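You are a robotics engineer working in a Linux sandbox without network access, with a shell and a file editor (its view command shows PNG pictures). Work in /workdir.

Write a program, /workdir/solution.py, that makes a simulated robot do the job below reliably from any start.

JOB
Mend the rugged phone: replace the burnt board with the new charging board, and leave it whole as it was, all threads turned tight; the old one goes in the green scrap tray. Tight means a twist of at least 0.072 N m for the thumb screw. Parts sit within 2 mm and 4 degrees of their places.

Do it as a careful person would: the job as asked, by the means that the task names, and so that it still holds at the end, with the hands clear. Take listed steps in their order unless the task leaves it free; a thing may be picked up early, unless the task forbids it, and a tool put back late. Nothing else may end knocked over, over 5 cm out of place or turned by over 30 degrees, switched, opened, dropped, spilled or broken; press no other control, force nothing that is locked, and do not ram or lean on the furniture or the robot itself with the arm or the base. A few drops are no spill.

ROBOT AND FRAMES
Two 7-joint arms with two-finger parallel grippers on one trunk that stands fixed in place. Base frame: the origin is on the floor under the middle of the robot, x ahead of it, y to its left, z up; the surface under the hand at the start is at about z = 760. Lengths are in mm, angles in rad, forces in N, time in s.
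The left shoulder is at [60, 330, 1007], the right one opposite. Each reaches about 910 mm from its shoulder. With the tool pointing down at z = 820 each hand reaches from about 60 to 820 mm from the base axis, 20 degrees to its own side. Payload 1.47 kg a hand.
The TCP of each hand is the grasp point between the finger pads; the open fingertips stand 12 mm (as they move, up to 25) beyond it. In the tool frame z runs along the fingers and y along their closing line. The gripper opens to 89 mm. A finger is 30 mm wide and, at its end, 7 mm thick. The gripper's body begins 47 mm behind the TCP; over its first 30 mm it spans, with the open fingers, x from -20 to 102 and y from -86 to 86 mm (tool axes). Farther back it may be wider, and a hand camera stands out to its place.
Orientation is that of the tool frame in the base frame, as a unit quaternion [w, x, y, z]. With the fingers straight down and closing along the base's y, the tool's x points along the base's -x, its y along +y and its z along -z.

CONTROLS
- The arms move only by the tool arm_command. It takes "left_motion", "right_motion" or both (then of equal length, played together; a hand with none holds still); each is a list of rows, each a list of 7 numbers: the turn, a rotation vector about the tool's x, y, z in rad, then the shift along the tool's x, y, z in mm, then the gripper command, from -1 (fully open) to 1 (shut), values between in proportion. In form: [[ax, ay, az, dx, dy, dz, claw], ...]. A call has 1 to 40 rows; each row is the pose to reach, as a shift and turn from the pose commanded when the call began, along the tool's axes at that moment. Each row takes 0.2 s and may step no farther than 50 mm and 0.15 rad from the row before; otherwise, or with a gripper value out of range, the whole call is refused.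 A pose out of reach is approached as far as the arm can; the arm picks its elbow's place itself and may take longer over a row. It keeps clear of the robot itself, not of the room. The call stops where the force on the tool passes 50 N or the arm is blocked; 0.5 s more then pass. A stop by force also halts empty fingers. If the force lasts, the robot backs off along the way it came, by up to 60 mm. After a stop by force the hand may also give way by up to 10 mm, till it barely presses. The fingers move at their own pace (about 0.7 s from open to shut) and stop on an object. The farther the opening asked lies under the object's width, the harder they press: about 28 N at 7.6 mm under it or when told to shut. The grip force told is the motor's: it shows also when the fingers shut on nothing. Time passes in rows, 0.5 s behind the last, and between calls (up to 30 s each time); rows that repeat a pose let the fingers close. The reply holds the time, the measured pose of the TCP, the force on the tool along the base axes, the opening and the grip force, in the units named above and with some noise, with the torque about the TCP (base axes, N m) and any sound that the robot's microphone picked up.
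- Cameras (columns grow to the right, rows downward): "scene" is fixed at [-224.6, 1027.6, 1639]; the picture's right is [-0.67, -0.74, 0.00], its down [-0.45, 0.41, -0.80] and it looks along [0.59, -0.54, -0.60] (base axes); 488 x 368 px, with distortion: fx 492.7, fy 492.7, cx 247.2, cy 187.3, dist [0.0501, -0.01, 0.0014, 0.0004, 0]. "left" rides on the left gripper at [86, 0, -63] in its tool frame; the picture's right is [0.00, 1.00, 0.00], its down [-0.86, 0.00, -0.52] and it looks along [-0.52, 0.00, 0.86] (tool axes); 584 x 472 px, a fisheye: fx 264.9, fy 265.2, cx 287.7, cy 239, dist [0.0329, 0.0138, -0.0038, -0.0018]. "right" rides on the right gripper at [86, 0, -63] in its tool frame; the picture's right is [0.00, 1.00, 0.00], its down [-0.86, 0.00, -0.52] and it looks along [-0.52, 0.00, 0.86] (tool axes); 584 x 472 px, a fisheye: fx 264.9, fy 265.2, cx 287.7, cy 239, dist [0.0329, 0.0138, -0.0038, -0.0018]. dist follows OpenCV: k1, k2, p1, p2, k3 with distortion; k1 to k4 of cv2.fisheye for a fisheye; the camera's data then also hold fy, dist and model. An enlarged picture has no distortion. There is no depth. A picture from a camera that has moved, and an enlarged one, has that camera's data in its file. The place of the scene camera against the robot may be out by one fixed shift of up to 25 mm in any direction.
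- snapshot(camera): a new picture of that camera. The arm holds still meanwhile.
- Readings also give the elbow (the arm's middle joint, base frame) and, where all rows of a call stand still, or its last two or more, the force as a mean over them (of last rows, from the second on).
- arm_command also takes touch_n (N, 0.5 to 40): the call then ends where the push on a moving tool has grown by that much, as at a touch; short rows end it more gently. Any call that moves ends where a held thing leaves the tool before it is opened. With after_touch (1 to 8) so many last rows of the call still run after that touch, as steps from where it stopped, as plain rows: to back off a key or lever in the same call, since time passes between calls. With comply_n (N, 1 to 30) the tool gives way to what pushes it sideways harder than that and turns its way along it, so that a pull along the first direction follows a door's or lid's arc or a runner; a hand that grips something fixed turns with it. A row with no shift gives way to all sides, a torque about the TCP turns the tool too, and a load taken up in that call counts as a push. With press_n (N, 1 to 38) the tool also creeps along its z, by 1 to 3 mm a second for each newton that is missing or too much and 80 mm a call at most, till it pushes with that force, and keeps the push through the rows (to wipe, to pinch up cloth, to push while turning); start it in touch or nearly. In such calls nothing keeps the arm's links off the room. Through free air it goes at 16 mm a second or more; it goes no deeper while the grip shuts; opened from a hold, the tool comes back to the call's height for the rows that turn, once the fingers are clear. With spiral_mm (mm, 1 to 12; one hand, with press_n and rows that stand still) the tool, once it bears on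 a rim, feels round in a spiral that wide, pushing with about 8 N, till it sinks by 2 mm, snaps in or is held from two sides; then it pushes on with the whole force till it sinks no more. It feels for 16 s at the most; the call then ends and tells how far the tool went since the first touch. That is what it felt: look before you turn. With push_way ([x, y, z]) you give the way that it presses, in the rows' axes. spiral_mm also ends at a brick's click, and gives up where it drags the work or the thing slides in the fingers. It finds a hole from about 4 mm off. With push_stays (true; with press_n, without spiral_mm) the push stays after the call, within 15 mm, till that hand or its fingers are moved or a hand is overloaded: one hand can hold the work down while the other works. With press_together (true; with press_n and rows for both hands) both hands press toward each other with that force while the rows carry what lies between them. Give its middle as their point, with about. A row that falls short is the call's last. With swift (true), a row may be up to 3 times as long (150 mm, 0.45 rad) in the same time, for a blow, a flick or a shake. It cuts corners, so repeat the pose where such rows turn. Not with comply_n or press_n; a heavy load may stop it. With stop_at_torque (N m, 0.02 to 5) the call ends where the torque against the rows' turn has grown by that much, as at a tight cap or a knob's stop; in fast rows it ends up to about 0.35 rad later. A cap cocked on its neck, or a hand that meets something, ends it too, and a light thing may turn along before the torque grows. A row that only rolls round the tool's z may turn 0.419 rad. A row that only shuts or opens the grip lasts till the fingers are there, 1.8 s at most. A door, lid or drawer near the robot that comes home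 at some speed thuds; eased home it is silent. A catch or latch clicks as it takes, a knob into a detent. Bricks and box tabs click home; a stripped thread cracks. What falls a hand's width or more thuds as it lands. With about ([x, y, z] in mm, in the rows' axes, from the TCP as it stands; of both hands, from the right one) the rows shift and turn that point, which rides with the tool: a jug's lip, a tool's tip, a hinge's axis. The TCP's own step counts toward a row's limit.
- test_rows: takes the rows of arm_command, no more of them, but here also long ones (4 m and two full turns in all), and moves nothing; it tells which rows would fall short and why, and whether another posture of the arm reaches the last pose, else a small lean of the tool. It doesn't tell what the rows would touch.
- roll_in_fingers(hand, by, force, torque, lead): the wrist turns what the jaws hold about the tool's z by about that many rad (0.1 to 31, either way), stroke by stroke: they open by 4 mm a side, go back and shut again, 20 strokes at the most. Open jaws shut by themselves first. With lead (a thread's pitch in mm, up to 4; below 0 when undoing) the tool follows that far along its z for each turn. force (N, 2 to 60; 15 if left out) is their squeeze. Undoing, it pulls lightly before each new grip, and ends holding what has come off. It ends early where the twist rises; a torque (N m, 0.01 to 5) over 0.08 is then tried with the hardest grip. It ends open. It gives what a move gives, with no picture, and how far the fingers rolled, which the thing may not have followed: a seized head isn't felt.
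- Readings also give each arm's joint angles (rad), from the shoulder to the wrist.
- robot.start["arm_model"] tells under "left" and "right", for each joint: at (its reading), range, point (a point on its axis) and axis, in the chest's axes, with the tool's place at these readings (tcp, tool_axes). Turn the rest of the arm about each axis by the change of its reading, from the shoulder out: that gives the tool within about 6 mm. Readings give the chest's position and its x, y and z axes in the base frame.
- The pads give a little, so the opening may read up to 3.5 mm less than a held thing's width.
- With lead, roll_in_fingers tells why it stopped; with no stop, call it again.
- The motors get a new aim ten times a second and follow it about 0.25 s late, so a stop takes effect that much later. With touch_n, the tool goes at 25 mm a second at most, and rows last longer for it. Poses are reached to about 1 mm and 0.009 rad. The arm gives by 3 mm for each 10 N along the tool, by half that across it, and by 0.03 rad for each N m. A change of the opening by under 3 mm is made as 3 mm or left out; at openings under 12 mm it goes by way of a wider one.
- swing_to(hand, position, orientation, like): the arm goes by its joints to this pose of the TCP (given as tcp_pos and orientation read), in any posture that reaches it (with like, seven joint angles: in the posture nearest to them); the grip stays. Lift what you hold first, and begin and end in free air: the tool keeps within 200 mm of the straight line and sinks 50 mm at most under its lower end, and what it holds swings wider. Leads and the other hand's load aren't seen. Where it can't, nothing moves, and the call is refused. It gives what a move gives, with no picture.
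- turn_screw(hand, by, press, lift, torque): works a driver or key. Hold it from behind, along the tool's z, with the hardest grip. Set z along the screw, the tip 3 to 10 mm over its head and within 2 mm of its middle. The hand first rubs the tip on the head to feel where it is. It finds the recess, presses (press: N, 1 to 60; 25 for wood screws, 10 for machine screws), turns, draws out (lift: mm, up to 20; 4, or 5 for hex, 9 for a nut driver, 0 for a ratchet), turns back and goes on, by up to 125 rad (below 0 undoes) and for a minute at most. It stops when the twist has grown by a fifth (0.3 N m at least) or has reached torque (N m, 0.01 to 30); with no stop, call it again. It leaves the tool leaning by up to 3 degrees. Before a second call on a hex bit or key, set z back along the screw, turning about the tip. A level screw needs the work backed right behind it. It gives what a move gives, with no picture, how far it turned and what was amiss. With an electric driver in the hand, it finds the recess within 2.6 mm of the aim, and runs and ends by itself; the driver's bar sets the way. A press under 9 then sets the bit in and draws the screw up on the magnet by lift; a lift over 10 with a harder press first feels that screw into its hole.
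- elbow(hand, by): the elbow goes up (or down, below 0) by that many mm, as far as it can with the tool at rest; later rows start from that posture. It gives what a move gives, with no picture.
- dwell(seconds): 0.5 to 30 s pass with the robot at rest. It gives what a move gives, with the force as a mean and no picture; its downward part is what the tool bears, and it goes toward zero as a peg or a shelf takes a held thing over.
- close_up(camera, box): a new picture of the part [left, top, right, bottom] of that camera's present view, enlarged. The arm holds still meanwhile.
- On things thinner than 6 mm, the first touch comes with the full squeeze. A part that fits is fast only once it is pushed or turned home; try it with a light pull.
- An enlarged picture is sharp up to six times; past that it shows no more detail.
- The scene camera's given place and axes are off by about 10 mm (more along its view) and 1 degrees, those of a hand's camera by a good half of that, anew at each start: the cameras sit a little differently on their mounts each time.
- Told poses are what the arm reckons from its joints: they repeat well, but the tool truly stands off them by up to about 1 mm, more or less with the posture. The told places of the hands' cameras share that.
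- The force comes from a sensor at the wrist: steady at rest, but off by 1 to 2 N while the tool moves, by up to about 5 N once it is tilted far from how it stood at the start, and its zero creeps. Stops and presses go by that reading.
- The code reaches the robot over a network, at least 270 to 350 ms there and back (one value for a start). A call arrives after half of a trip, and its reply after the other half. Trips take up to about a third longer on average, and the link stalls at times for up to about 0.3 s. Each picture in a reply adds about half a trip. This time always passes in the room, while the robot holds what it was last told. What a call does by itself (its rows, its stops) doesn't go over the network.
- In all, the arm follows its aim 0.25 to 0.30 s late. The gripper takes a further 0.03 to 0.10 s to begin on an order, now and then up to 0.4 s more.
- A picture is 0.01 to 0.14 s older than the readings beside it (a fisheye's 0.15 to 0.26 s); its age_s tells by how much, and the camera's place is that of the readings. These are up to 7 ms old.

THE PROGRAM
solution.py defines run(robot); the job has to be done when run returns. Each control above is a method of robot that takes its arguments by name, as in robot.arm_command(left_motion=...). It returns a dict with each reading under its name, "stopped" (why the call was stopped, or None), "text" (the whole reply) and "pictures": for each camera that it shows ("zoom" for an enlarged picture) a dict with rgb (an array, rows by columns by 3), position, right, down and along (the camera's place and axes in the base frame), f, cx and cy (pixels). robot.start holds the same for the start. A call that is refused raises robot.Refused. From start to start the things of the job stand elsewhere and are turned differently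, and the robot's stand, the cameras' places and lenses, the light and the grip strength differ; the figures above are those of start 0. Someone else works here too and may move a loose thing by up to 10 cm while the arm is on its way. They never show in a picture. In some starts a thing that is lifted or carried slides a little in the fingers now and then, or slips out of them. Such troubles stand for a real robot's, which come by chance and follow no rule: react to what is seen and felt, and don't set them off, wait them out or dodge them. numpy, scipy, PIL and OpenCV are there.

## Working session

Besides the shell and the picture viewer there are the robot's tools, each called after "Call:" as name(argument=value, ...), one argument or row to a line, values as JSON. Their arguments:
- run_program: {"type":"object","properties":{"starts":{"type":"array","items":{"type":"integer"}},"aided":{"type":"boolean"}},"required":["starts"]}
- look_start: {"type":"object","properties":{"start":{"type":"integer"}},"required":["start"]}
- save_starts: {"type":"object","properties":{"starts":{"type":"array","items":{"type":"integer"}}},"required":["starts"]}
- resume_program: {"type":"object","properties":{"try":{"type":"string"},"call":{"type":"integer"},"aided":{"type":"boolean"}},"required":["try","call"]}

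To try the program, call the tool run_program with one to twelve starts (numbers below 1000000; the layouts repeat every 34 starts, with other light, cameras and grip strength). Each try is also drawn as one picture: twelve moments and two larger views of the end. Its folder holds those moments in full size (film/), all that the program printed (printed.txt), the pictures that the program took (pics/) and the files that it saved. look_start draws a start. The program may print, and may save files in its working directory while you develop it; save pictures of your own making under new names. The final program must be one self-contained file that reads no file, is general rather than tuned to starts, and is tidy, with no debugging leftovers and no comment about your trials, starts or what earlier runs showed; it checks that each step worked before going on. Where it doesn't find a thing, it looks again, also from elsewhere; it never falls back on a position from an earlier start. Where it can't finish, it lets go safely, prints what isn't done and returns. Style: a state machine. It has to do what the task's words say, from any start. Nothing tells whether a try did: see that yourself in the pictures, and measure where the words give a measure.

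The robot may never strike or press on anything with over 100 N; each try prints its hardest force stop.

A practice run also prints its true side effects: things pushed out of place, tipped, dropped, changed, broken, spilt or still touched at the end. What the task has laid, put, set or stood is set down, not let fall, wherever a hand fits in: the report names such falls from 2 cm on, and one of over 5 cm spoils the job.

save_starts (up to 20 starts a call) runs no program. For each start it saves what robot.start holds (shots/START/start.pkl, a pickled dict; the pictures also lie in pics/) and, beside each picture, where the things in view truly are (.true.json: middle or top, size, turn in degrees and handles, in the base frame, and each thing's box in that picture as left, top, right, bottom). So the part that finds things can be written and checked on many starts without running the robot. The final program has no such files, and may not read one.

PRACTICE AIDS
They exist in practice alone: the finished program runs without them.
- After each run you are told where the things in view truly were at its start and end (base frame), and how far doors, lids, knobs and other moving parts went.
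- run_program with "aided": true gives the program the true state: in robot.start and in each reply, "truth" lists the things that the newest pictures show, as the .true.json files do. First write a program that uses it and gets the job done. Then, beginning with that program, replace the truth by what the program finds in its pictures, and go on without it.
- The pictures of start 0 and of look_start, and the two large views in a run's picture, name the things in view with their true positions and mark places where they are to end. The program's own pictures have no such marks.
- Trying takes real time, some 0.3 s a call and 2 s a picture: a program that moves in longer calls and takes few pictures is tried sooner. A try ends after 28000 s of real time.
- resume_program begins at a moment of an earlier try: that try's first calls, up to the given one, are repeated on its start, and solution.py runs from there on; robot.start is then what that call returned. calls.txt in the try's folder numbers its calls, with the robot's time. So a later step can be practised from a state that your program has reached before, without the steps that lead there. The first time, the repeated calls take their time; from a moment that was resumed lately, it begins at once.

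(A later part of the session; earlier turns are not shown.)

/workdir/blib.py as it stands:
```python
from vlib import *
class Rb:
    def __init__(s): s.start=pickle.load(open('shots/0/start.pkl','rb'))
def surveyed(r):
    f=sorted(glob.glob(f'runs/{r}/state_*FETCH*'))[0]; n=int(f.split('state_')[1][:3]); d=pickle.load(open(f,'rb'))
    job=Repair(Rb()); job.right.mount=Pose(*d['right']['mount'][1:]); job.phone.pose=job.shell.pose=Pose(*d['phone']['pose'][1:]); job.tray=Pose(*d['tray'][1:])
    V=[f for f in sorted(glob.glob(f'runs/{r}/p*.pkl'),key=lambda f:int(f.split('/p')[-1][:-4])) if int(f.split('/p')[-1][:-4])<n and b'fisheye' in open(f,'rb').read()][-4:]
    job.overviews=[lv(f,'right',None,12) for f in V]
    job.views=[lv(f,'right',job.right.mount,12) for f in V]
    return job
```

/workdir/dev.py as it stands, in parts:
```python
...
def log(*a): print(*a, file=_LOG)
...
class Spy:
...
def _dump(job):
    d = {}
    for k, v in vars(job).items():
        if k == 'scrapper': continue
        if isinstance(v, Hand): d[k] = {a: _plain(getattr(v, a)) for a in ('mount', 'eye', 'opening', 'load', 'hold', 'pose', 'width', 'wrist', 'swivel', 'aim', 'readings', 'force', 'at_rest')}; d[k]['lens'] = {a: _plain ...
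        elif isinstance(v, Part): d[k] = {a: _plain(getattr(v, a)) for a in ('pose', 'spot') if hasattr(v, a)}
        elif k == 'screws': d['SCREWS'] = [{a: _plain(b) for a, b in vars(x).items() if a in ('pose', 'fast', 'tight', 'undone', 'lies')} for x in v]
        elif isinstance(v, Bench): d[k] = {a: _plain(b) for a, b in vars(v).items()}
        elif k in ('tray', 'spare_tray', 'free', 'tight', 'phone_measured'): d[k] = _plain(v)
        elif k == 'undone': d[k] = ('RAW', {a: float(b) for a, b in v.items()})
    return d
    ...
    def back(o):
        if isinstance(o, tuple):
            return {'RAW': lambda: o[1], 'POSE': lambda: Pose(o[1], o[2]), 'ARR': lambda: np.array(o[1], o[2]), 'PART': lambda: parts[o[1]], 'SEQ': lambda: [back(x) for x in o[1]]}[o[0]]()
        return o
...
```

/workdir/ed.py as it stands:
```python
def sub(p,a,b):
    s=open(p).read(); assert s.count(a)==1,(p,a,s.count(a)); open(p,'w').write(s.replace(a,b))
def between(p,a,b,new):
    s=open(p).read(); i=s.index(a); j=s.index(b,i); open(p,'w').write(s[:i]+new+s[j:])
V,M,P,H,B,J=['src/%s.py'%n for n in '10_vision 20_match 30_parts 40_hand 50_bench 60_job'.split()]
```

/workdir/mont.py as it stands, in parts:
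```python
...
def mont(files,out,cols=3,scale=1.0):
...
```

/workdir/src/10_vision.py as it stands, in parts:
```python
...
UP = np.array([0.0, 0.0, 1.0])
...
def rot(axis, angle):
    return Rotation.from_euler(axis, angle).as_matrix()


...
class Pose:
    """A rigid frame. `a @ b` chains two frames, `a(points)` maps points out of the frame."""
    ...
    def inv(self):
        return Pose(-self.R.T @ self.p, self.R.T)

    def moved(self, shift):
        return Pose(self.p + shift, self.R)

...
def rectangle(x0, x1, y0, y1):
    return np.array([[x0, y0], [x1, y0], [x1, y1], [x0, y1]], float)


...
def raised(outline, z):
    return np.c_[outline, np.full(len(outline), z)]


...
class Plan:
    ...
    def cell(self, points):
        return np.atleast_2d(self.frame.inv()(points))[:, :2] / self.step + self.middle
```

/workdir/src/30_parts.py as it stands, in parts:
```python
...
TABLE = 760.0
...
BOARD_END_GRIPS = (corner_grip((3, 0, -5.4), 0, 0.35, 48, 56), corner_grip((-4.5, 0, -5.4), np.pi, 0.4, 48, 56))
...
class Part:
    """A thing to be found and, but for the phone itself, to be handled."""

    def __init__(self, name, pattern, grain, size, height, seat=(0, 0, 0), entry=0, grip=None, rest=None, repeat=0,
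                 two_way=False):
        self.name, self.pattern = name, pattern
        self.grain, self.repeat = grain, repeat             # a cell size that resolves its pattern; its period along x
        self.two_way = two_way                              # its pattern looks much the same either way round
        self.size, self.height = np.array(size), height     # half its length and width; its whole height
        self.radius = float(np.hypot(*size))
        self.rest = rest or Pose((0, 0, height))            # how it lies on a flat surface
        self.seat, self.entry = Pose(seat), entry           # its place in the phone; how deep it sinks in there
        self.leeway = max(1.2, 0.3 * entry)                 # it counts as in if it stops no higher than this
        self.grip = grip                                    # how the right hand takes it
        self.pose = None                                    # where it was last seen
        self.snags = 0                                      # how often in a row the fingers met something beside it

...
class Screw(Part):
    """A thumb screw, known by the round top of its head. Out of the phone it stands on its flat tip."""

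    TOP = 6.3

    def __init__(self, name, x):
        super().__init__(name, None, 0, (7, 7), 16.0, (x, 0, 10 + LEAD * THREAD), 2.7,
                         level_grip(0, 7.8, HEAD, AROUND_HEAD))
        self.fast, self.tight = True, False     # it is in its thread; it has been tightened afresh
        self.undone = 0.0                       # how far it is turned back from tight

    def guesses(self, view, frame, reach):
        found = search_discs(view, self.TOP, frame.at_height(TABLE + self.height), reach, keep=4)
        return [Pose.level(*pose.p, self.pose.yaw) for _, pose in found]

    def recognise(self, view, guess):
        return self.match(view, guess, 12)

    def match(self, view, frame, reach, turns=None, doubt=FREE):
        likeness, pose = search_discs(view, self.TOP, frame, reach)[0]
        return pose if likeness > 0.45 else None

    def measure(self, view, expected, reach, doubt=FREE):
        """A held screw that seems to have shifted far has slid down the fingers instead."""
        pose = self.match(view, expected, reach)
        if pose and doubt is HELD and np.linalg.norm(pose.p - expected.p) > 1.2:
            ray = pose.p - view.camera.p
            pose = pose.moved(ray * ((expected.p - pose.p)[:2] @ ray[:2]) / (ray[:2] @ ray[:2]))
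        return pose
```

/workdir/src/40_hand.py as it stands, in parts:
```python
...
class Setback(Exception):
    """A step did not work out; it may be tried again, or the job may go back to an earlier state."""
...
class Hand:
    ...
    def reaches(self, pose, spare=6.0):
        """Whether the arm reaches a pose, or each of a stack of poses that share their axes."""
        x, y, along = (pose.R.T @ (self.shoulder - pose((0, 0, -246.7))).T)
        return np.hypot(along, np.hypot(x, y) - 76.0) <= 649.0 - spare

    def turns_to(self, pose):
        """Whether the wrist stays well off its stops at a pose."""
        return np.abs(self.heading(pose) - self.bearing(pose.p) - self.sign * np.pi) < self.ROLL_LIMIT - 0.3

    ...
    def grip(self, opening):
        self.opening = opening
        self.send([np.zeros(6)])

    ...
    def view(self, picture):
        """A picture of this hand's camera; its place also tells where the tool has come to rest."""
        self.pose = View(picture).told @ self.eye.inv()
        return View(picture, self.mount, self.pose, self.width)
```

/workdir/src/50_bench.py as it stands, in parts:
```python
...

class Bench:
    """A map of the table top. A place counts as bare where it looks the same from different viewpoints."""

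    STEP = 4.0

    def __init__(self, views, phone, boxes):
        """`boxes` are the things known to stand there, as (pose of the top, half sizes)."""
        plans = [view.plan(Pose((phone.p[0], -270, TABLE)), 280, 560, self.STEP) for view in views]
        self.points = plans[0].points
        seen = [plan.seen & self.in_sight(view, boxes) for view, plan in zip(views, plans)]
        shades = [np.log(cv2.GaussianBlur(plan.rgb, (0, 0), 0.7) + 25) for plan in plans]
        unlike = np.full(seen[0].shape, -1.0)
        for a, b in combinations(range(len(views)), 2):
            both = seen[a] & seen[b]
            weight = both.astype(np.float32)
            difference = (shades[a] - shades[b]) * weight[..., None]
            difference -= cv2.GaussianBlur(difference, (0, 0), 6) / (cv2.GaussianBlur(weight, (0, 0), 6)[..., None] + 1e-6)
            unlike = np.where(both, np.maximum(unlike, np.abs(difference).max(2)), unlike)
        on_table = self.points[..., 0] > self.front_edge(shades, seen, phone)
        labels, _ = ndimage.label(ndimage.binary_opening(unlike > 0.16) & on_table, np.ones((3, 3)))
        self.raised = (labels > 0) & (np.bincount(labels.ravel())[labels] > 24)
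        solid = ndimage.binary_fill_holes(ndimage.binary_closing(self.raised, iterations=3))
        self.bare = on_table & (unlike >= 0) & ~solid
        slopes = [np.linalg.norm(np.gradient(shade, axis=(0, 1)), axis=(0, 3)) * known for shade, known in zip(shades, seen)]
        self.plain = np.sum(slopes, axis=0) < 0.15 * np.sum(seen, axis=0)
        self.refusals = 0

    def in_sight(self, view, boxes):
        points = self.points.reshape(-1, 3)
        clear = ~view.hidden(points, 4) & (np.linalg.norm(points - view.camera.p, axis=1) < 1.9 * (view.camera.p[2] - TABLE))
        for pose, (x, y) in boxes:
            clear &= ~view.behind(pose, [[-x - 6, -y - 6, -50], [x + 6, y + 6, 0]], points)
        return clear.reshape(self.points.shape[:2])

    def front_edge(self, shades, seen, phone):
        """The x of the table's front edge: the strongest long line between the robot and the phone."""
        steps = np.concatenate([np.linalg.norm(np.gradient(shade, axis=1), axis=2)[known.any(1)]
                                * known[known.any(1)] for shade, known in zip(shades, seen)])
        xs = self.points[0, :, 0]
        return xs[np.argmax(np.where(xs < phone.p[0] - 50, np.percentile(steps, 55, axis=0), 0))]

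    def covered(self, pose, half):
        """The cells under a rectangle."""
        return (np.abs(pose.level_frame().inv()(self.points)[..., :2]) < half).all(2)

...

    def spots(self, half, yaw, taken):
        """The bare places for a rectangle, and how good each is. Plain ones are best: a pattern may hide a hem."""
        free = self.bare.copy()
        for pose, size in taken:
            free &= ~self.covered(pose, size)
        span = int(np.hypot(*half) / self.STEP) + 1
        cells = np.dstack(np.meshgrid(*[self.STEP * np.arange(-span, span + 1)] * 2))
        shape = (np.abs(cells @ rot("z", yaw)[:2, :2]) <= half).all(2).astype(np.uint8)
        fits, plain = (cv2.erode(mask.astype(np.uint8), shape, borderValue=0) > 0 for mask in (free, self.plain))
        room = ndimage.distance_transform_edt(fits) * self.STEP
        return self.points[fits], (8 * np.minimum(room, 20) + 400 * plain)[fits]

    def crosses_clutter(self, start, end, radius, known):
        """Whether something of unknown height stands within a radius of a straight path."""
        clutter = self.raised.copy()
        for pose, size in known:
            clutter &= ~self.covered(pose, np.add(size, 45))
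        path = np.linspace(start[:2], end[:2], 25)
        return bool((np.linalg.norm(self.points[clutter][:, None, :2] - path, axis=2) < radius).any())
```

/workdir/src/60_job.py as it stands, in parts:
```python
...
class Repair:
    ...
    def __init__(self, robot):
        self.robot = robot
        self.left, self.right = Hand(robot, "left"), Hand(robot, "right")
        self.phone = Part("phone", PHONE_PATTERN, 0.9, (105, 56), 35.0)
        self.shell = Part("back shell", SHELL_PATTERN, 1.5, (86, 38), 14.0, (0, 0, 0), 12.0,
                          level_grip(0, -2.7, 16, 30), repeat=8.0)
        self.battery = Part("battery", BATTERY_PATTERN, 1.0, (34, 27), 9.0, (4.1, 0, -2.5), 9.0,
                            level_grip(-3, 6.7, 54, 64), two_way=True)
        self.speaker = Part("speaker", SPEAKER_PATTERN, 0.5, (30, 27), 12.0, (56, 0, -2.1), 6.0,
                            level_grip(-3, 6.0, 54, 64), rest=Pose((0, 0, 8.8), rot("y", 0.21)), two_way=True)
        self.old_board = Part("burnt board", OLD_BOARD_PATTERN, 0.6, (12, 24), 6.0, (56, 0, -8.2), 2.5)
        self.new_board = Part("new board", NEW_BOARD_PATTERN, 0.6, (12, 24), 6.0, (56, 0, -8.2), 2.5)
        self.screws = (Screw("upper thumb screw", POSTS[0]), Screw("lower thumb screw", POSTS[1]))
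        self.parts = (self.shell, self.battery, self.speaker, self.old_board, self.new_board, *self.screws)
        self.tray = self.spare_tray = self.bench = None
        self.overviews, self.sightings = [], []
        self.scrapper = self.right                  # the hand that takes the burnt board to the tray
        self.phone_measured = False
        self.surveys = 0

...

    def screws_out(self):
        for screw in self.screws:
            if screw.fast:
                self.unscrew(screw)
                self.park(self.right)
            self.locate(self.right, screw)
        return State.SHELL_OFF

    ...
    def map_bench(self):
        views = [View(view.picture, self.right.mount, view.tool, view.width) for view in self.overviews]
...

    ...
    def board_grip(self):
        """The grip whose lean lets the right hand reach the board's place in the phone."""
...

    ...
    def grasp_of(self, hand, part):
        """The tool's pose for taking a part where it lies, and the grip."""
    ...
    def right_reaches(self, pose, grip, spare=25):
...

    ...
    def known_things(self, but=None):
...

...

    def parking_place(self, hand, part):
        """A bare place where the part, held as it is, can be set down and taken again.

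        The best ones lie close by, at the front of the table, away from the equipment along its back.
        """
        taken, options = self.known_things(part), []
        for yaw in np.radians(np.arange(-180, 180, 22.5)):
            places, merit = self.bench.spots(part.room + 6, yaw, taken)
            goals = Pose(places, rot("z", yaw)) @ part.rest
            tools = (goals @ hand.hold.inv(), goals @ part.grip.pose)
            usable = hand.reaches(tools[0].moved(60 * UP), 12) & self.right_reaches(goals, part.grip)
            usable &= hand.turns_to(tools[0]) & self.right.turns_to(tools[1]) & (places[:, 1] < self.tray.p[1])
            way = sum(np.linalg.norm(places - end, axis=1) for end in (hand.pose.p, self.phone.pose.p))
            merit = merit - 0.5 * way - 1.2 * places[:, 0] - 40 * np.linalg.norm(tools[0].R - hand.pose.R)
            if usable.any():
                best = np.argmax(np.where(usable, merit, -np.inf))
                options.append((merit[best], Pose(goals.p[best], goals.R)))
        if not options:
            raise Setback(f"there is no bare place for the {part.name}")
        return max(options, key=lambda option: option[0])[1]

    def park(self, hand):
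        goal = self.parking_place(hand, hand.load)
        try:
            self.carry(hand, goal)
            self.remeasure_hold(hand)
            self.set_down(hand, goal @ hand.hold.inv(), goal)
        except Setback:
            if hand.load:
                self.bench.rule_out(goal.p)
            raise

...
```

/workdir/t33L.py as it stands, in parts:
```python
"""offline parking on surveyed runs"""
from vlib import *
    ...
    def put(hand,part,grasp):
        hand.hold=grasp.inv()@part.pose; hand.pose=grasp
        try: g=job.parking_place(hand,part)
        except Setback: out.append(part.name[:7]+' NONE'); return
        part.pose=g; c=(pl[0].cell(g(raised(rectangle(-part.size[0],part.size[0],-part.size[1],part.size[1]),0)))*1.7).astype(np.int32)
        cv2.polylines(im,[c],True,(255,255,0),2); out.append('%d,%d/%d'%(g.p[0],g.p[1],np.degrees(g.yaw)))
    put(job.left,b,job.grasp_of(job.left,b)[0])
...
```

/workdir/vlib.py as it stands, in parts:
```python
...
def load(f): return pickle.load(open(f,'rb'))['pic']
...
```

View /workdir/v/a.png

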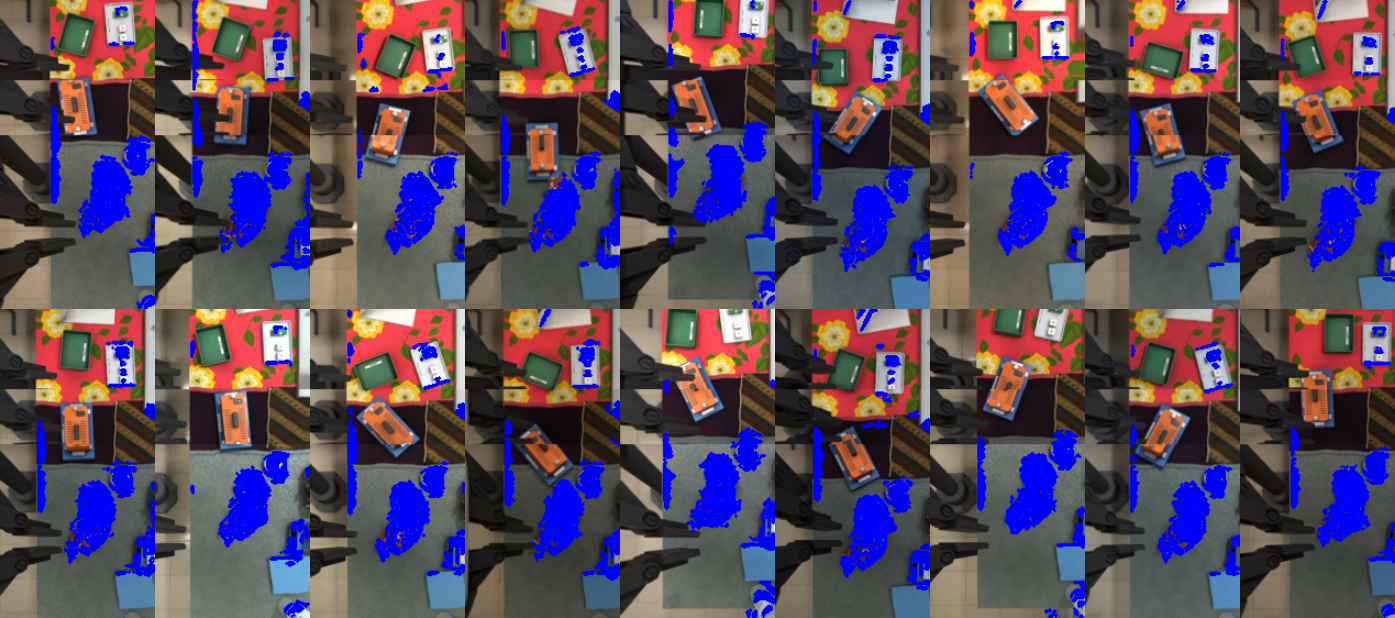

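```bash
cd /workdir && python3 - <<'EOF'
from ed import *
between(B,'class Bench:','    def in_sight','''def off_path(points, start, end):
    """How far points lie from straight paths, as seen from above."""
    way, to_points = (end - start)[..., :2], (points - start)[..., :2]
    share = np.clip((to_points * way).sum(-1) / ((way * way).sum(-1) + 1e-6), 0, 1)
    return np.linalg.norm(to_points - share[..., None] * way, axis=-1)


def unlikeness(a, b, both):
    """How far each cell's shade in one plan lies outside those round it in another, whatever their exposure."""
    weight = both.astype(np.float32)
    exposure = cv2.GaussianBlur((a - b) * weight[..., None], (0, 0), 6)
    b = b + exposure / (cv2.GaussianBlur(weight, (0, 0), 6)[..., None] + 1e-6)
    near = cv2.getStructuringElement(cv2.MORPH_CROSS, (3, 3))
    outside = [a - cv2.dilate(b, near), cv2.erode(b, near) - a, b - cv2.dilate(a, near), cv2.erode(a, near) - b]
    return np.where(both, np.maximum(np.max(outside, axis=(0, 3)), 0), -1)


class Bench:
    """A map of the table top. A place counts as bare where it looks the same from different viewpoints."""

    STEP = 4.0

    def __init__(self, views, phone, boxes):
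        """`boxes` are the things known to stand there, as (pose of the top, half sizes)."""
        plans = [view.plan(Pose((phone.p[0], -270, TABLE)), 280, 560, self.STEP) for view in views]
        self.points = plans[0].points
        seen = [plan.seen & self.in_sight(view, boxes) for view, plan in zip(views, plans)]
        shades = [np.log(cv2.GaussianBlur(plan.rgb + plan.rgb.max(2, keepdims=True), (0, 0), 0.7) + 50)
                  for plan in plans]
        self.front = self.front_edge(shades, seen, phone)
        self.on_table = self.points[..., 0] > self.front + 8
        unlike = np.max([unlikeness(shades[a], shades[b], seen[a] & seen[b] & self.on_table)
                         for a, b in combinations(range(len(views)), 2)], axis=0)
        labels, _ = ndimage.label(ndimage.binary_opening(unlike > 0.08), np.ones((3, 3)))
        self.raised = (labels > 0) & (np.bincount(labels.ravel())[labels] > 24)
        self.bare = (unlike >= 0) & ~ndimage.binary_fill_holes(ndimage.binary_closing(self.raised, iterations=3))
        slopes = [np.linalg.norm(np.gradient(shade, axis=(0, 1)), axis=(0, 3)) for shade in shades]
        self.plain = np.sum(np.multiply(slopes, seen), axis=0) < 0.15 * np.sum(seen, axis=0)
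        self.refusals = 0

''')
between(B,'    def spots','    def crosses_clutter','''    def spots(self, half, yaw, taken):
        """The free places for a rectangle, and how good each is. Plain ones are best: a pattern may hide a hem."""
        free = self.on_table.copy()
        for pose, size in taken:
            free &= ~self.covered(pose, size)
        span = int(np.hypot(*half) / self.STEP) + 1
        cells = np.dstack(np.meshgrid(*[self.STEP * np.arange(-span, span + 1)] * 2))
        shape = (np.abs(cells @ rot("z", yaw)[:2, :2]) <= half).all(2).astype(np.float32)
        blocked, doubtful, patterned = (ndimage.convolve(~mask * 1.0, shape, mode="constant", cval=1)
                                        for mask in (free, self.bare, self.plain))
        room = ndimage.distance_transform_edt(blocked + doubtful < 0.5) * self.STEP
        merit = 8 * np.minimum(room, 20) + 400 * (patterned < 0.5) - 150 * np.sqrt(doubtful)
        return self.points[blocked < 0.5], merit[blocked < 0.5]

''')
sub(B,'''        blocked, doubtful, patterned = (ndimage.convolve(~mask * 1.0, shape, mode="constant", cval=1)
                                        for mask in (free, self.bare, self.plain))
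''','''        blocked, doubtful, patterned = (np.round(shape.sum() - cv2.filter2D(mask * 1.0, -1, shape, borderType=0))
                                        for mask in (free, self.bare, self.plain))
''')
sub(B,'borderType=0','borderType=cv2.BORDER_CONSTANT') if False else None
sub(B,'''        blocked, doubtful, patterned = (np.round(shape.sum() - cv2.filter2D(mask * 1.0, -1, shape, borderType=0))
                                        for mask in (free, self.bare, self.plain))
        room = ndimage.distance_transform_edt(blocked + doubtful < 0.5) * self.STEP
        merit = 8 * np.minimum(room, 20) + 400 * (patterned < 0.5) - 150 * np.sqrt(doubtful)
        return self.points[blocked < 0.5], merit[blocked < 0.5]
''','''        blocked, doubtful, patterned = (
            np.abs(np.round(shape.sum() - cv2.filter2D(mask * 1.0, -1, shape, borderType=cv2.BORDER_CONSTANT)))
            for mask in (free, self.bare, self.plain))
        room = ndimage.distance_transform_edt(blocked + doubtful == 0) * self.STEP
        merit = 8 * np.minimum(room, 20) + 400 * (patterned == 0) - 150 * np.sqrt(doubtful)
        return self.points[blocked == 0], merit[blocked == 0]
''')
sub(B,'''        path = np.linspace(start[:2], end[:2], 25)
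        return bool((np.linalg.norm(self.points[clutter][:, None, :2] - path, axis=2) < radius).any())''','''        return bool((off_path(self.points[clutter], start, end) < radius).any())''')

between(J,'    def parking_place','    def park(','''    def parking_place(self, hand, part, tool, hold):
        """A bare place where a part, held like this, can be set down and taken again.

        The best ones lie close by, at the front of the table, away from the equipment along its back.
        """
        others = [other for other in self.parts if other is not part and other.berth]
        taken, options = self.known_things(part) + [(other.berth, other.room) for other in others], []
        for yaw in np.radians(np.arange(-180, 180, 22.5)):
            places, merit = self.bench.spots(part.room + 6, yaw, taken)
            goals = Pose(places, rot("z", yaw)) @ part.rest
            tools = (goals @ hold.inv(), goals @ part.grip.pose)
            usable = hand.reaches(tools[0].moved(60 * UP), 12) & self.right_reaches(goals, part.grip)
            usable &= hand.turns_to(tools[0]) & self.right.turns_to(tools[1]) & (places[:, 1] < self.tray.p[1])
            way = sum(np.linalg.norm(places - end, axis=1) for end in (tool.p, self.phone.pose.p))
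            merit = merit - 0.5 * way - 40 * np.linalg.norm(tools[0].R - tool.R)
            merit = merit - 1.2 * np.abs(places[:, 0] - self.bench.front - part.from_edge)
            for other in others:
                merit = merit - self.peril(part, places, other, other.berth.p)
                merit = merit - self.peril(other, other.berth.p, part, places)
            if usable.any():
                best = np.argmax(np.where(usable, merit, -np.inf))
                options.append((merit[best], Pose(goals.p[best], goals.R)))
        if not options:
            raise Setback(f"there is no place for the {part.name}")
        return max(options, key=lambda option: option[0])[1]

    def peril(self, part, berth, other, place):
        """How bad it is that a part, on its way between the phone and its berth, passes over another one."""
        overlap = part.radius + other.radius + 30 - off_path(place, self.phone.pose(part.seat.p), berth)
        return other.frailty * np.clip(overlap, 0, 60)

    def plan_berths(self):
        """Reserves places for the large parts first, so that the screws can stand out of their way."""
        self.old_board.berth = self.tray
        for part in (self.shell, self.battery, self.speaker):
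            grasp = self.phone.pose @ part.seat @ part.grip.pose
            part.berth = part.berth or self.parking_place(self.right, part, grasp, part.grip.pose.inv())

''')
sub(J,'''        goal = self.parking_place(hand, hand.load)
        try:''','''        goal = hand.load.berth = self.parking_place(hand, hand.load, hand.pose, hand.hold)
        try:''')
sub(J,'''    def screws_out(self):
''','''    def screws_out(self):
        self.plan_berths()
''')
sub(P,'''    """A thing to be found and, but for the phone itself, to be handled."""

''','''    """A thing to be found and, but for the phone itself, to be handled."""

    frailty, from_edge = 1.5, 0.0       # how easily it is upset where it is parked; how far in from the table's edge

''')
sub(P,'''    TOP = 6.3
''','''    TOP = 6.3
    frailty, from_edge = 8.0, 160.0
''')
sub(P,'''        self.pose = None                                    # where it was last seen
''','''        self.pose = self.berth = None                       # where it was last seen; where it is parked
''')
EOF
sed -i "s/for a in ('pose', 'spot')/for a in ('pose', 'berth')/; s/if a in ('pose', 'fast'/if a in ('pose', 'berth', 'fast'/" dev.py
cat > t33.py <<'EOF'
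"""offline parking on surveyed runs"""
from blib import *
ims=[]
for r in sys.argv[1:]:
    job=surveyed(r)
    t=time.time(); job.map_bench(); B=job.bench
    b=job.new_board; b.grip=BOARD_END_GRIPS[0]; job.spare_tray=b.pose@Pose((36,0,0)); p0=b.pose.p
    pl=[v.plan(Pose(B.points[140,70]),280,560,4) for v in job.views]
    im=np.where((B.points[...,1:2]>-200),pl[2].rgb,pl[0].rgb); im=np.where(B.points[...,1:2]>0,pl[3].rgb,im)[...,::-1].astype(np.uint8).copy()
    im[~B.bare]=im[~B.bare]//3; im[B.raised]=(0,0,200); im=cv2.resize(im,None,fx=1.7,fy=1.7)
    out=[]
    def put(hand,part,grasp):
        try: g=job.parking_place(hand,part,grasp,grasp.inv()@part.pose)
        except Setback: out.append(part.name[:7]+' NONE'); return
        part.pose=part.berth=g; c=(pl[0].cell(g(raised(rectangle(-part.size[0],part.size[0],-part.size[1],part.size[1]),0)))*1.7).astype(np.int32)
        cv2.polylines(im,[c],True,(255,255,255) if part in job.screws else (0,255,0) if part is b else (255,255,0),2); out.append('%d,%d/%d'%(g.p[0],g.p[1],np.degrees(g.yaw)))
    put(job.left,b,job.grasp_of(job.left,b)[0])
    job.plan_berths()
    for part in (*job.screws,job.shell,job.battery,job.speaker):
        part.pose=job.phone.pose@part.seat; put(job.right,part,part.pose@part.grip.pose)
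    if not job.right_reaches(b.pose,job.board_grip(),8):
        g=b.pose@b.grip.pose; b.grip=job.board_grip(); out.append('regrip'); put(job.right,b,g)
    print(r[-3:],p0[:2].round(),*out,'%.1fs'%(time.time()-t))
    ims.append(im[::-1][70:440,20:])
mont(ims,'v/a.png',6)
EOF
python3 t33.py 029_start{107,108,109,110,111,112,113,114,115,116,117,118} 028_start{101,102,103,104,105,106}
```

```text
107 [714. 231.] 536,-266/-89 656,22/-89 620,-258/-89 688,-118/-89 540,-358/-89 520,-470/-180 9.2s
108 [725. 104.] 492,-330/-112 636,54/-89 492,46/-89 468,-474/-89 500,-686/-89 624,-658/-89 9.3s
109 [843. 131.] 629,-26/89 609,-750/-89 749,-306/-89 633,-426/-89 649,-674/-112 793,-202/-180 9.1s
110 [734. 128.] 548,-14/-89 508,-182/-89 632,-662/-89 520,-494/-89 540,-682/-89 680,-110/-89 9.5s
111 [729. 257.] 496,102/-89 652,-118/-89 732,-362/-67 476,-330/-89 636,-14/-89 488,-574/-89 9.3s
112 [739. 101.] 516,-58/-89 636,22/-89 620,-730/-135 532,-422/-89 684,-266/-89 516,-586/-180 9.8s
113 [857. 180.] 629,-210/89 601,-130/-89 613,38/-45 653,-374/-89 637,-686/-89 625,-502/-89 9.9s
114 [785. 133.] 729,-106/-89 569,-34/-89 677,-642/-135 585,-434/-89 589,-702/-89 745,-190/-180 9.7s
115 [779. 122.] 515,-270/-180 663,10/-45 703,-286/-89 527,-426/-89 531,-562/-89 539,-738/-89 9.8s
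116 [767. 114.] 555,26/-89 503,-102/-89 707,-98/-89 531,-390/-89 539,-694/-89 515,-554/-180 10.2s
117 [865. 197.] 624,30/112 600,-74/-89 616,-478/-89 628,-342/-89 612,-166/-180 680,-626/-112 10.3s
118 [795. 110.] 575,-234/89 551,-178/-89 679,-638/-135 583,-386/-89 587,-694/-89 567,-550/-180 9.9s
101 [757. 110.] 661,-106/-89 701,-174/-89 629,-662/-89 525,-426/-89 537,-698/-89 521,-586/-180 9.8s
102 [676. 273.] 484,-210/-89 644,-126/-67 588,-558/-67 472,-342/-89 464,-110/-180 488,-574/-89 10.5s
103 [745.  84.] 546,-62/-89 706,-190/-89 630,-722/-89 526,-462/-89 538,-742/-89 514,-626/-180 9.9s
104 [791. 279.] 582,-210/-89 702,-566/-112 662,-658/-112 574,-338/-89 714,-102/-22 574,-550/-180 8.7s
105 [798.  97.] 559,-38/-180 675,-18/-112 743,-294/-89 583,-410/-89 599,-682/-112 747,-210/-180 9.2s
106 [780. 194.] 528,166/-89 528,-462/-89 624,-618/-89 536,-326/-89 688,-62/-89 684,-166/-180 8.8s
```

View /workdir/v/a.png

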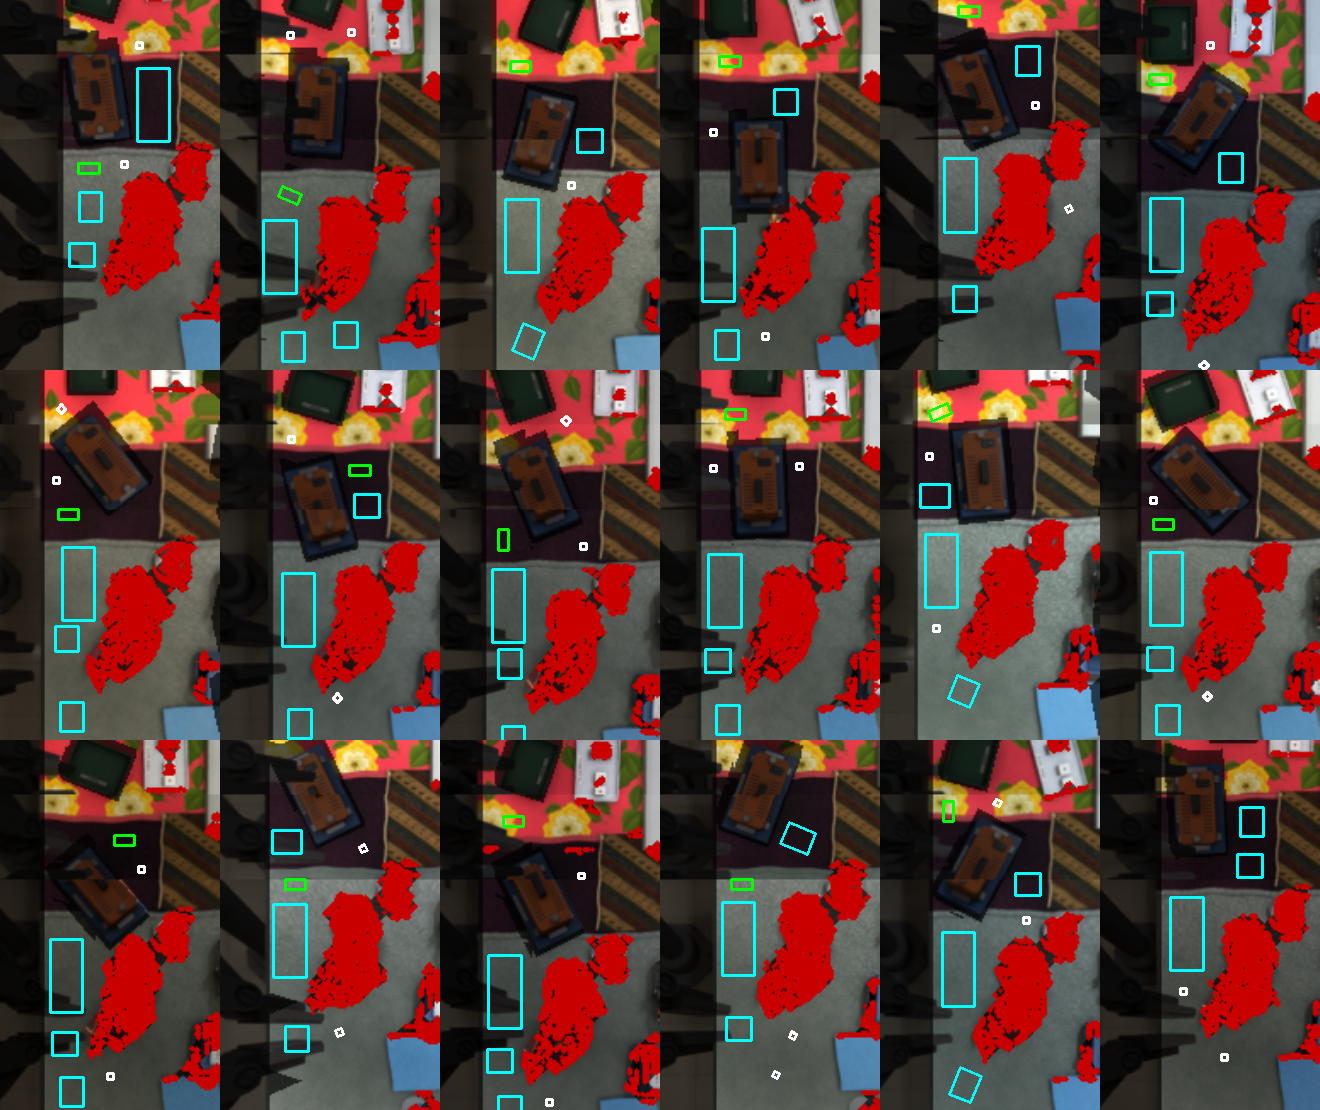

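```bash
cd /workdir && python3 - <<'EOF'
from ed import *
sub(B,'merit = 8 * np.minimum(room, 20) + 400 * (patterned == 0) - 150 * np.sqrt(doubtful)','merit = 8 * np.minimum(room, 16) - 60 * np.sqrt(np.minimum(patterned, 12)) - 150 * np.sqrt(doubtful)')
sub(J,'merit = merit - 0.5 * way - 40','merit = merit - 0.7 * way - 40')
sub(J,'merit = merit - 1.2 * np.abs(places','merit = merit - 0.9 * np.abs(places')
sub(P,'frailty, from_edge = 8.0, 160.0','frailty, from_edge = 6.0, 160.0')
sub(P,'frailty, from_edge = 1.5, 0.0 ','frailty, from_edge = 1.5, 70.0')
EOF
python3 t33.py 029_start{107,108,109,110,111,112,113,114,115,116,117,118} 028_start{101,102,103,104,105,106} | cut -c1-120
```

```text
107 [714. 231.] 680,-54/-89 680,-238/-89 532,-462/-89 532,-326/-89 692,-150/-180 668,42/-89 10.0s
108 [725. 104.] 480,-310/-89 636,54/-89 492,46/-89 484,-438/-89 684,-170/-89 596,-290/-89 9.2s
109 [843. 131.] 629,-26/89 601,-82/-89 749,-306/-89 629,-422/-89 633,-674/-89 793,-202/-180 8.6s
110 [734. 128.] 548,-14/-89 508,-182/-89 508,-238/-89 520,-494/-89 684,-94/-89 536,-674/-89 8.6s
111 [729. 257.] 496,102/-89 624,58/-67 736,-346/-67 476,-330/-89 636,-22/-89 644,-110/-180 9.0s
112 [739. 101.] 524,-58/-89 636,22/-89 692,-350/-112 528,-422/-89 684,-266/-89 764,-166/-112 9.0s
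113 [857. 180.] 629,-210/89 601,-130/-89 613,38/-45 633,-374/-89 749,-266/-67 625,-502/-89 8.9s
114 [785. 133.] 729,-106/-89 693,-50/-67 573,-566/-89 585,-430/-89 577,-34/-89 745,-190/-180 8.9s
115 [779. 122.] 671,2/-135 731,-178/-67 715,-106/-67 535,-426/-89 515,-258/-180 655,-306/-67 10.2s
116 [767. 114.] 555,26/-89 503,-102/-89 503,-158/-89 531,-390/-89 739,-206/-89 663,14/-89 10.3s
117 [865. 197.] 632,30/112 708,-270/-89 612,-474/-89 628,-342/-89 612,-166/-180 608,-70/-180 10.2s
118 [795. 110.] 575,-234/89 551,-178/-89 659,-306/-89 579,-410/-89 751,-266/-45 739,-30/-135 8.4s
101 [757. 110.] 657,-106/-89 681,-34/-22 645,-650/-89 529,-438/-89 529,-46/-89 745,-198/-89 8.5s
102 [676. 273.] 476,-110/-157 688,-50/-67 684,-122/-67 484,-274/-89 592,-162/-67 668,58/-89 8.6s
103 [745.  84.] 546,-62/-89 670,-78/-67 742,-282/-67 530,-478/-89 730,-194/-67 534,-734/-89 8.6s
104 [791. 279.] 734,-54/-112 550,138/-89 578,-410/-112 582,-278/-89 702,-154/-112 574,-154/-89 8.0s
105 [798.  97.] 583,-34/157 739,-194/-112 575,-538/-112 579,-402/-89 707,-294/-89 707,-18/-112 8.6s
106 [780. 194.] 528,166/-89 660,14/-89 552,-182/-89 532,-326/-89 688,-82/-89 684,-178/-89 7.9s
```

View /workdir/v/a.png

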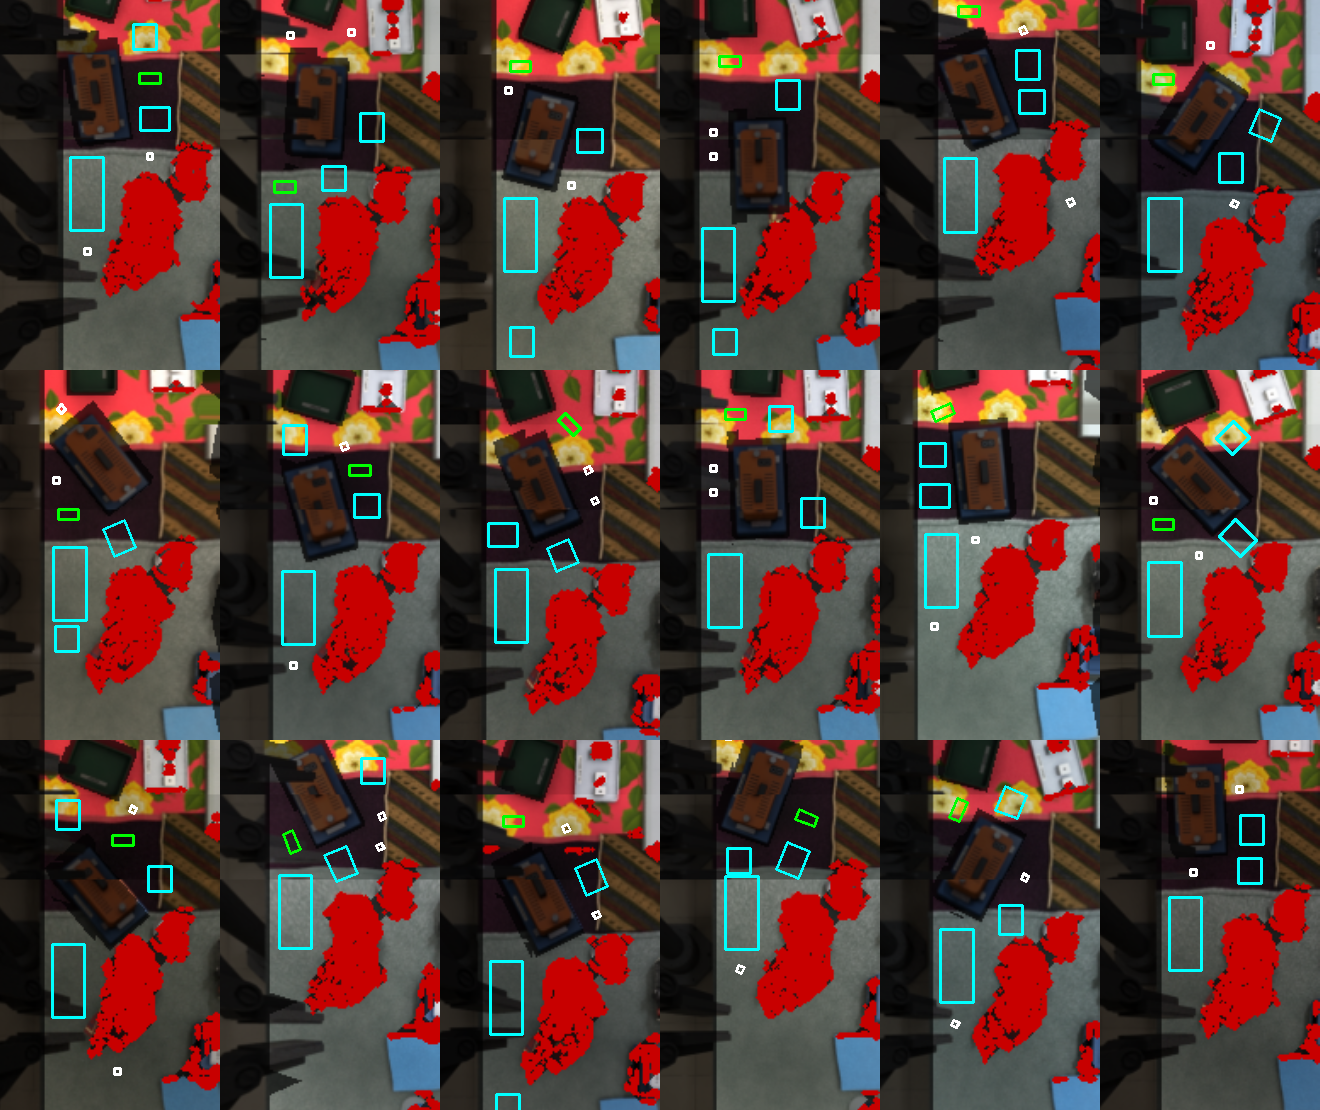

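```bash
cd /workdir && python3 - <<'EOF'
from ed import *
sub(B,'''    STEP = 4.0
''','''    STEP, DEPTH = 4.0, 272.0    # its cells' size; how far in from the table's front edge it is meant for parking
''')
sub(B,'''        self.bare = (unlike >= 0) & ~ndimage.binary_fill_holes(ndimage.binary_closing(self.raised, iterations=3))
''','''        solid = ndimage.binary_fill_holes(ndimage.binary_closing(self.raised, iterations=3))
        self.bare = (unlike >= 0) & ~solid & (self.points[..., 0] < self.front + self.DEPTH)
''')
sub(J,'for part in (self.shell, self.battery, self.speaker):\n            grasp','for part in (self.shell, *self.screws, self.battery, self.speaker):\n            grasp')
sub(B,'- 60 * np.sqrt(np.minimum(patterned, 12))','- 30 * np.sqrt(np.minimum(patterned, 12))')
EOF
python3 t33.py 029_start{107,108,109,110,111,112,113,114,115,116,117,118} 028_start{101,102,103,104,105,106} | cut -c1-120 | grep "NONE\|regrip"
```

```text
(no output)
```

View /workdir/v/a.png

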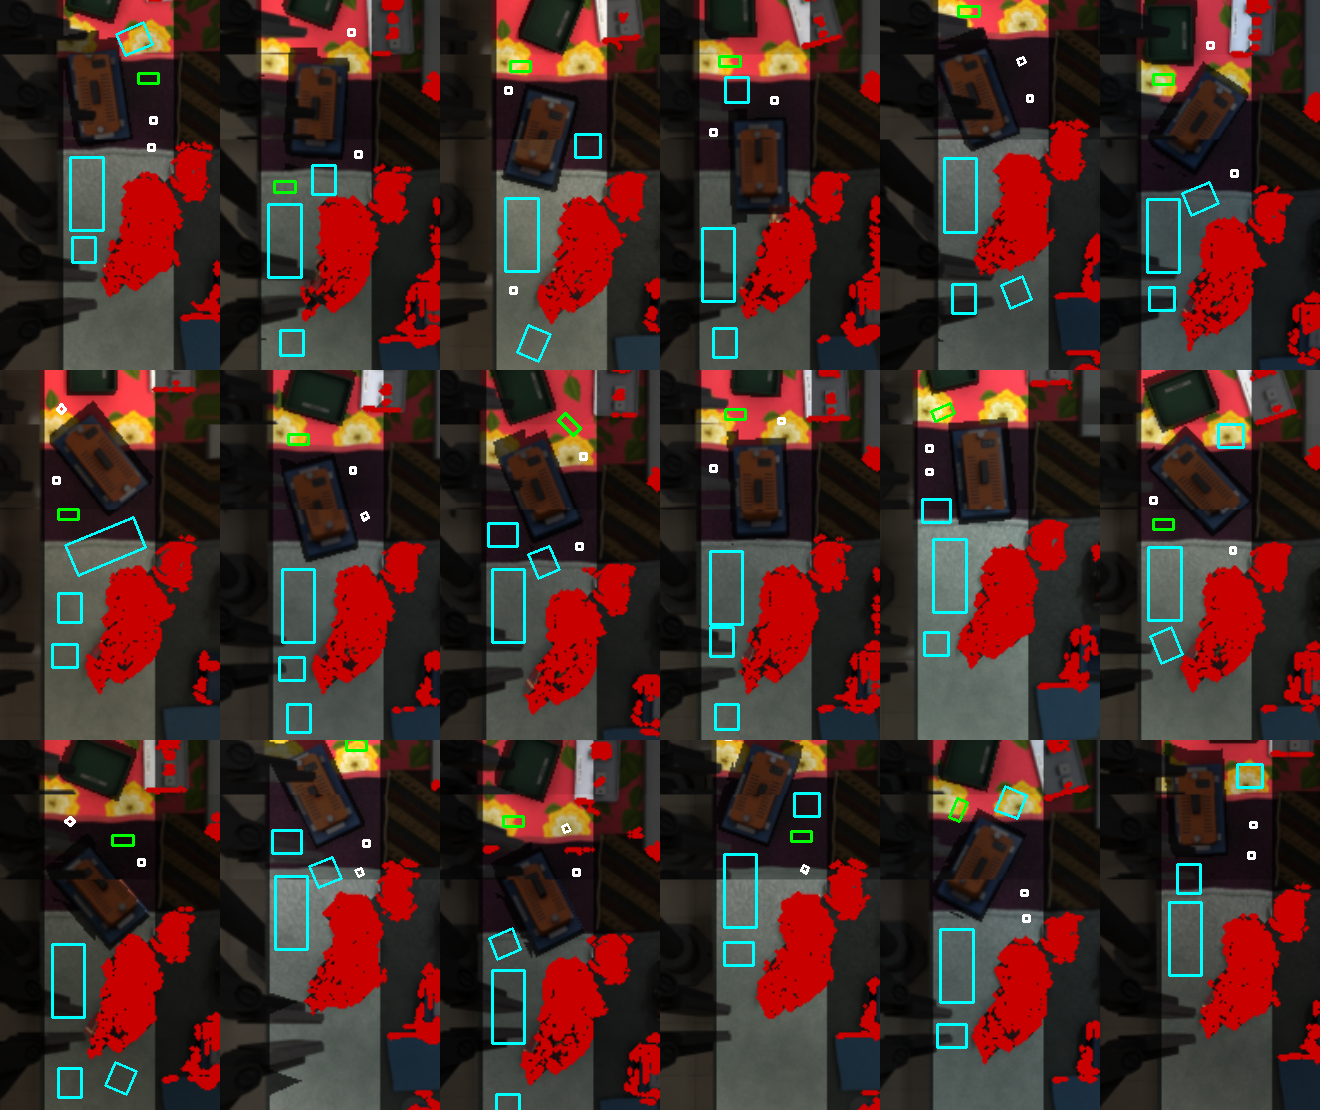

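```bash
cd /workdir && cp src/60_job.py /tmp/60_a.py && python3 - <<'EOF'
from ed import *
sub(J,'''            for other in others:
                merit = merit - self.peril(part, places, other, other.berth.p)
                merit = merit - self.peril(other, other.berth.p, part, places)
''','''            for other in others:
                later, earlier = sorted([(part, places), (other, other.berth.p)], key=lambda it: -self.parts.index(it[0]))
                merit = merit - self.peril(*later, *earlier)
''')
sub(J,'self.parts = (self.shell, self.battery, self.speaker, self.old_board, self.new_board, *self.screws)','self.parts = (self.new_board, *self.screws, self.shell, self.battery, self.speaker, self.old_board)')
sub(J,'for part in (self.shell, *self.screws, self.battery, self.speaker):\n            grasp','for part in (self.speaker, self.battery, *self.screws, self.shell):\n            grasp')
EOF
python3 t33.py 029_start{107,108,109,110,111,112,113,114,115,116,117,118} 028_start{101,102,103,104,105,106} | cut -c1-120 | grep "NONE\|regrip"
```

```text
(no output)
```

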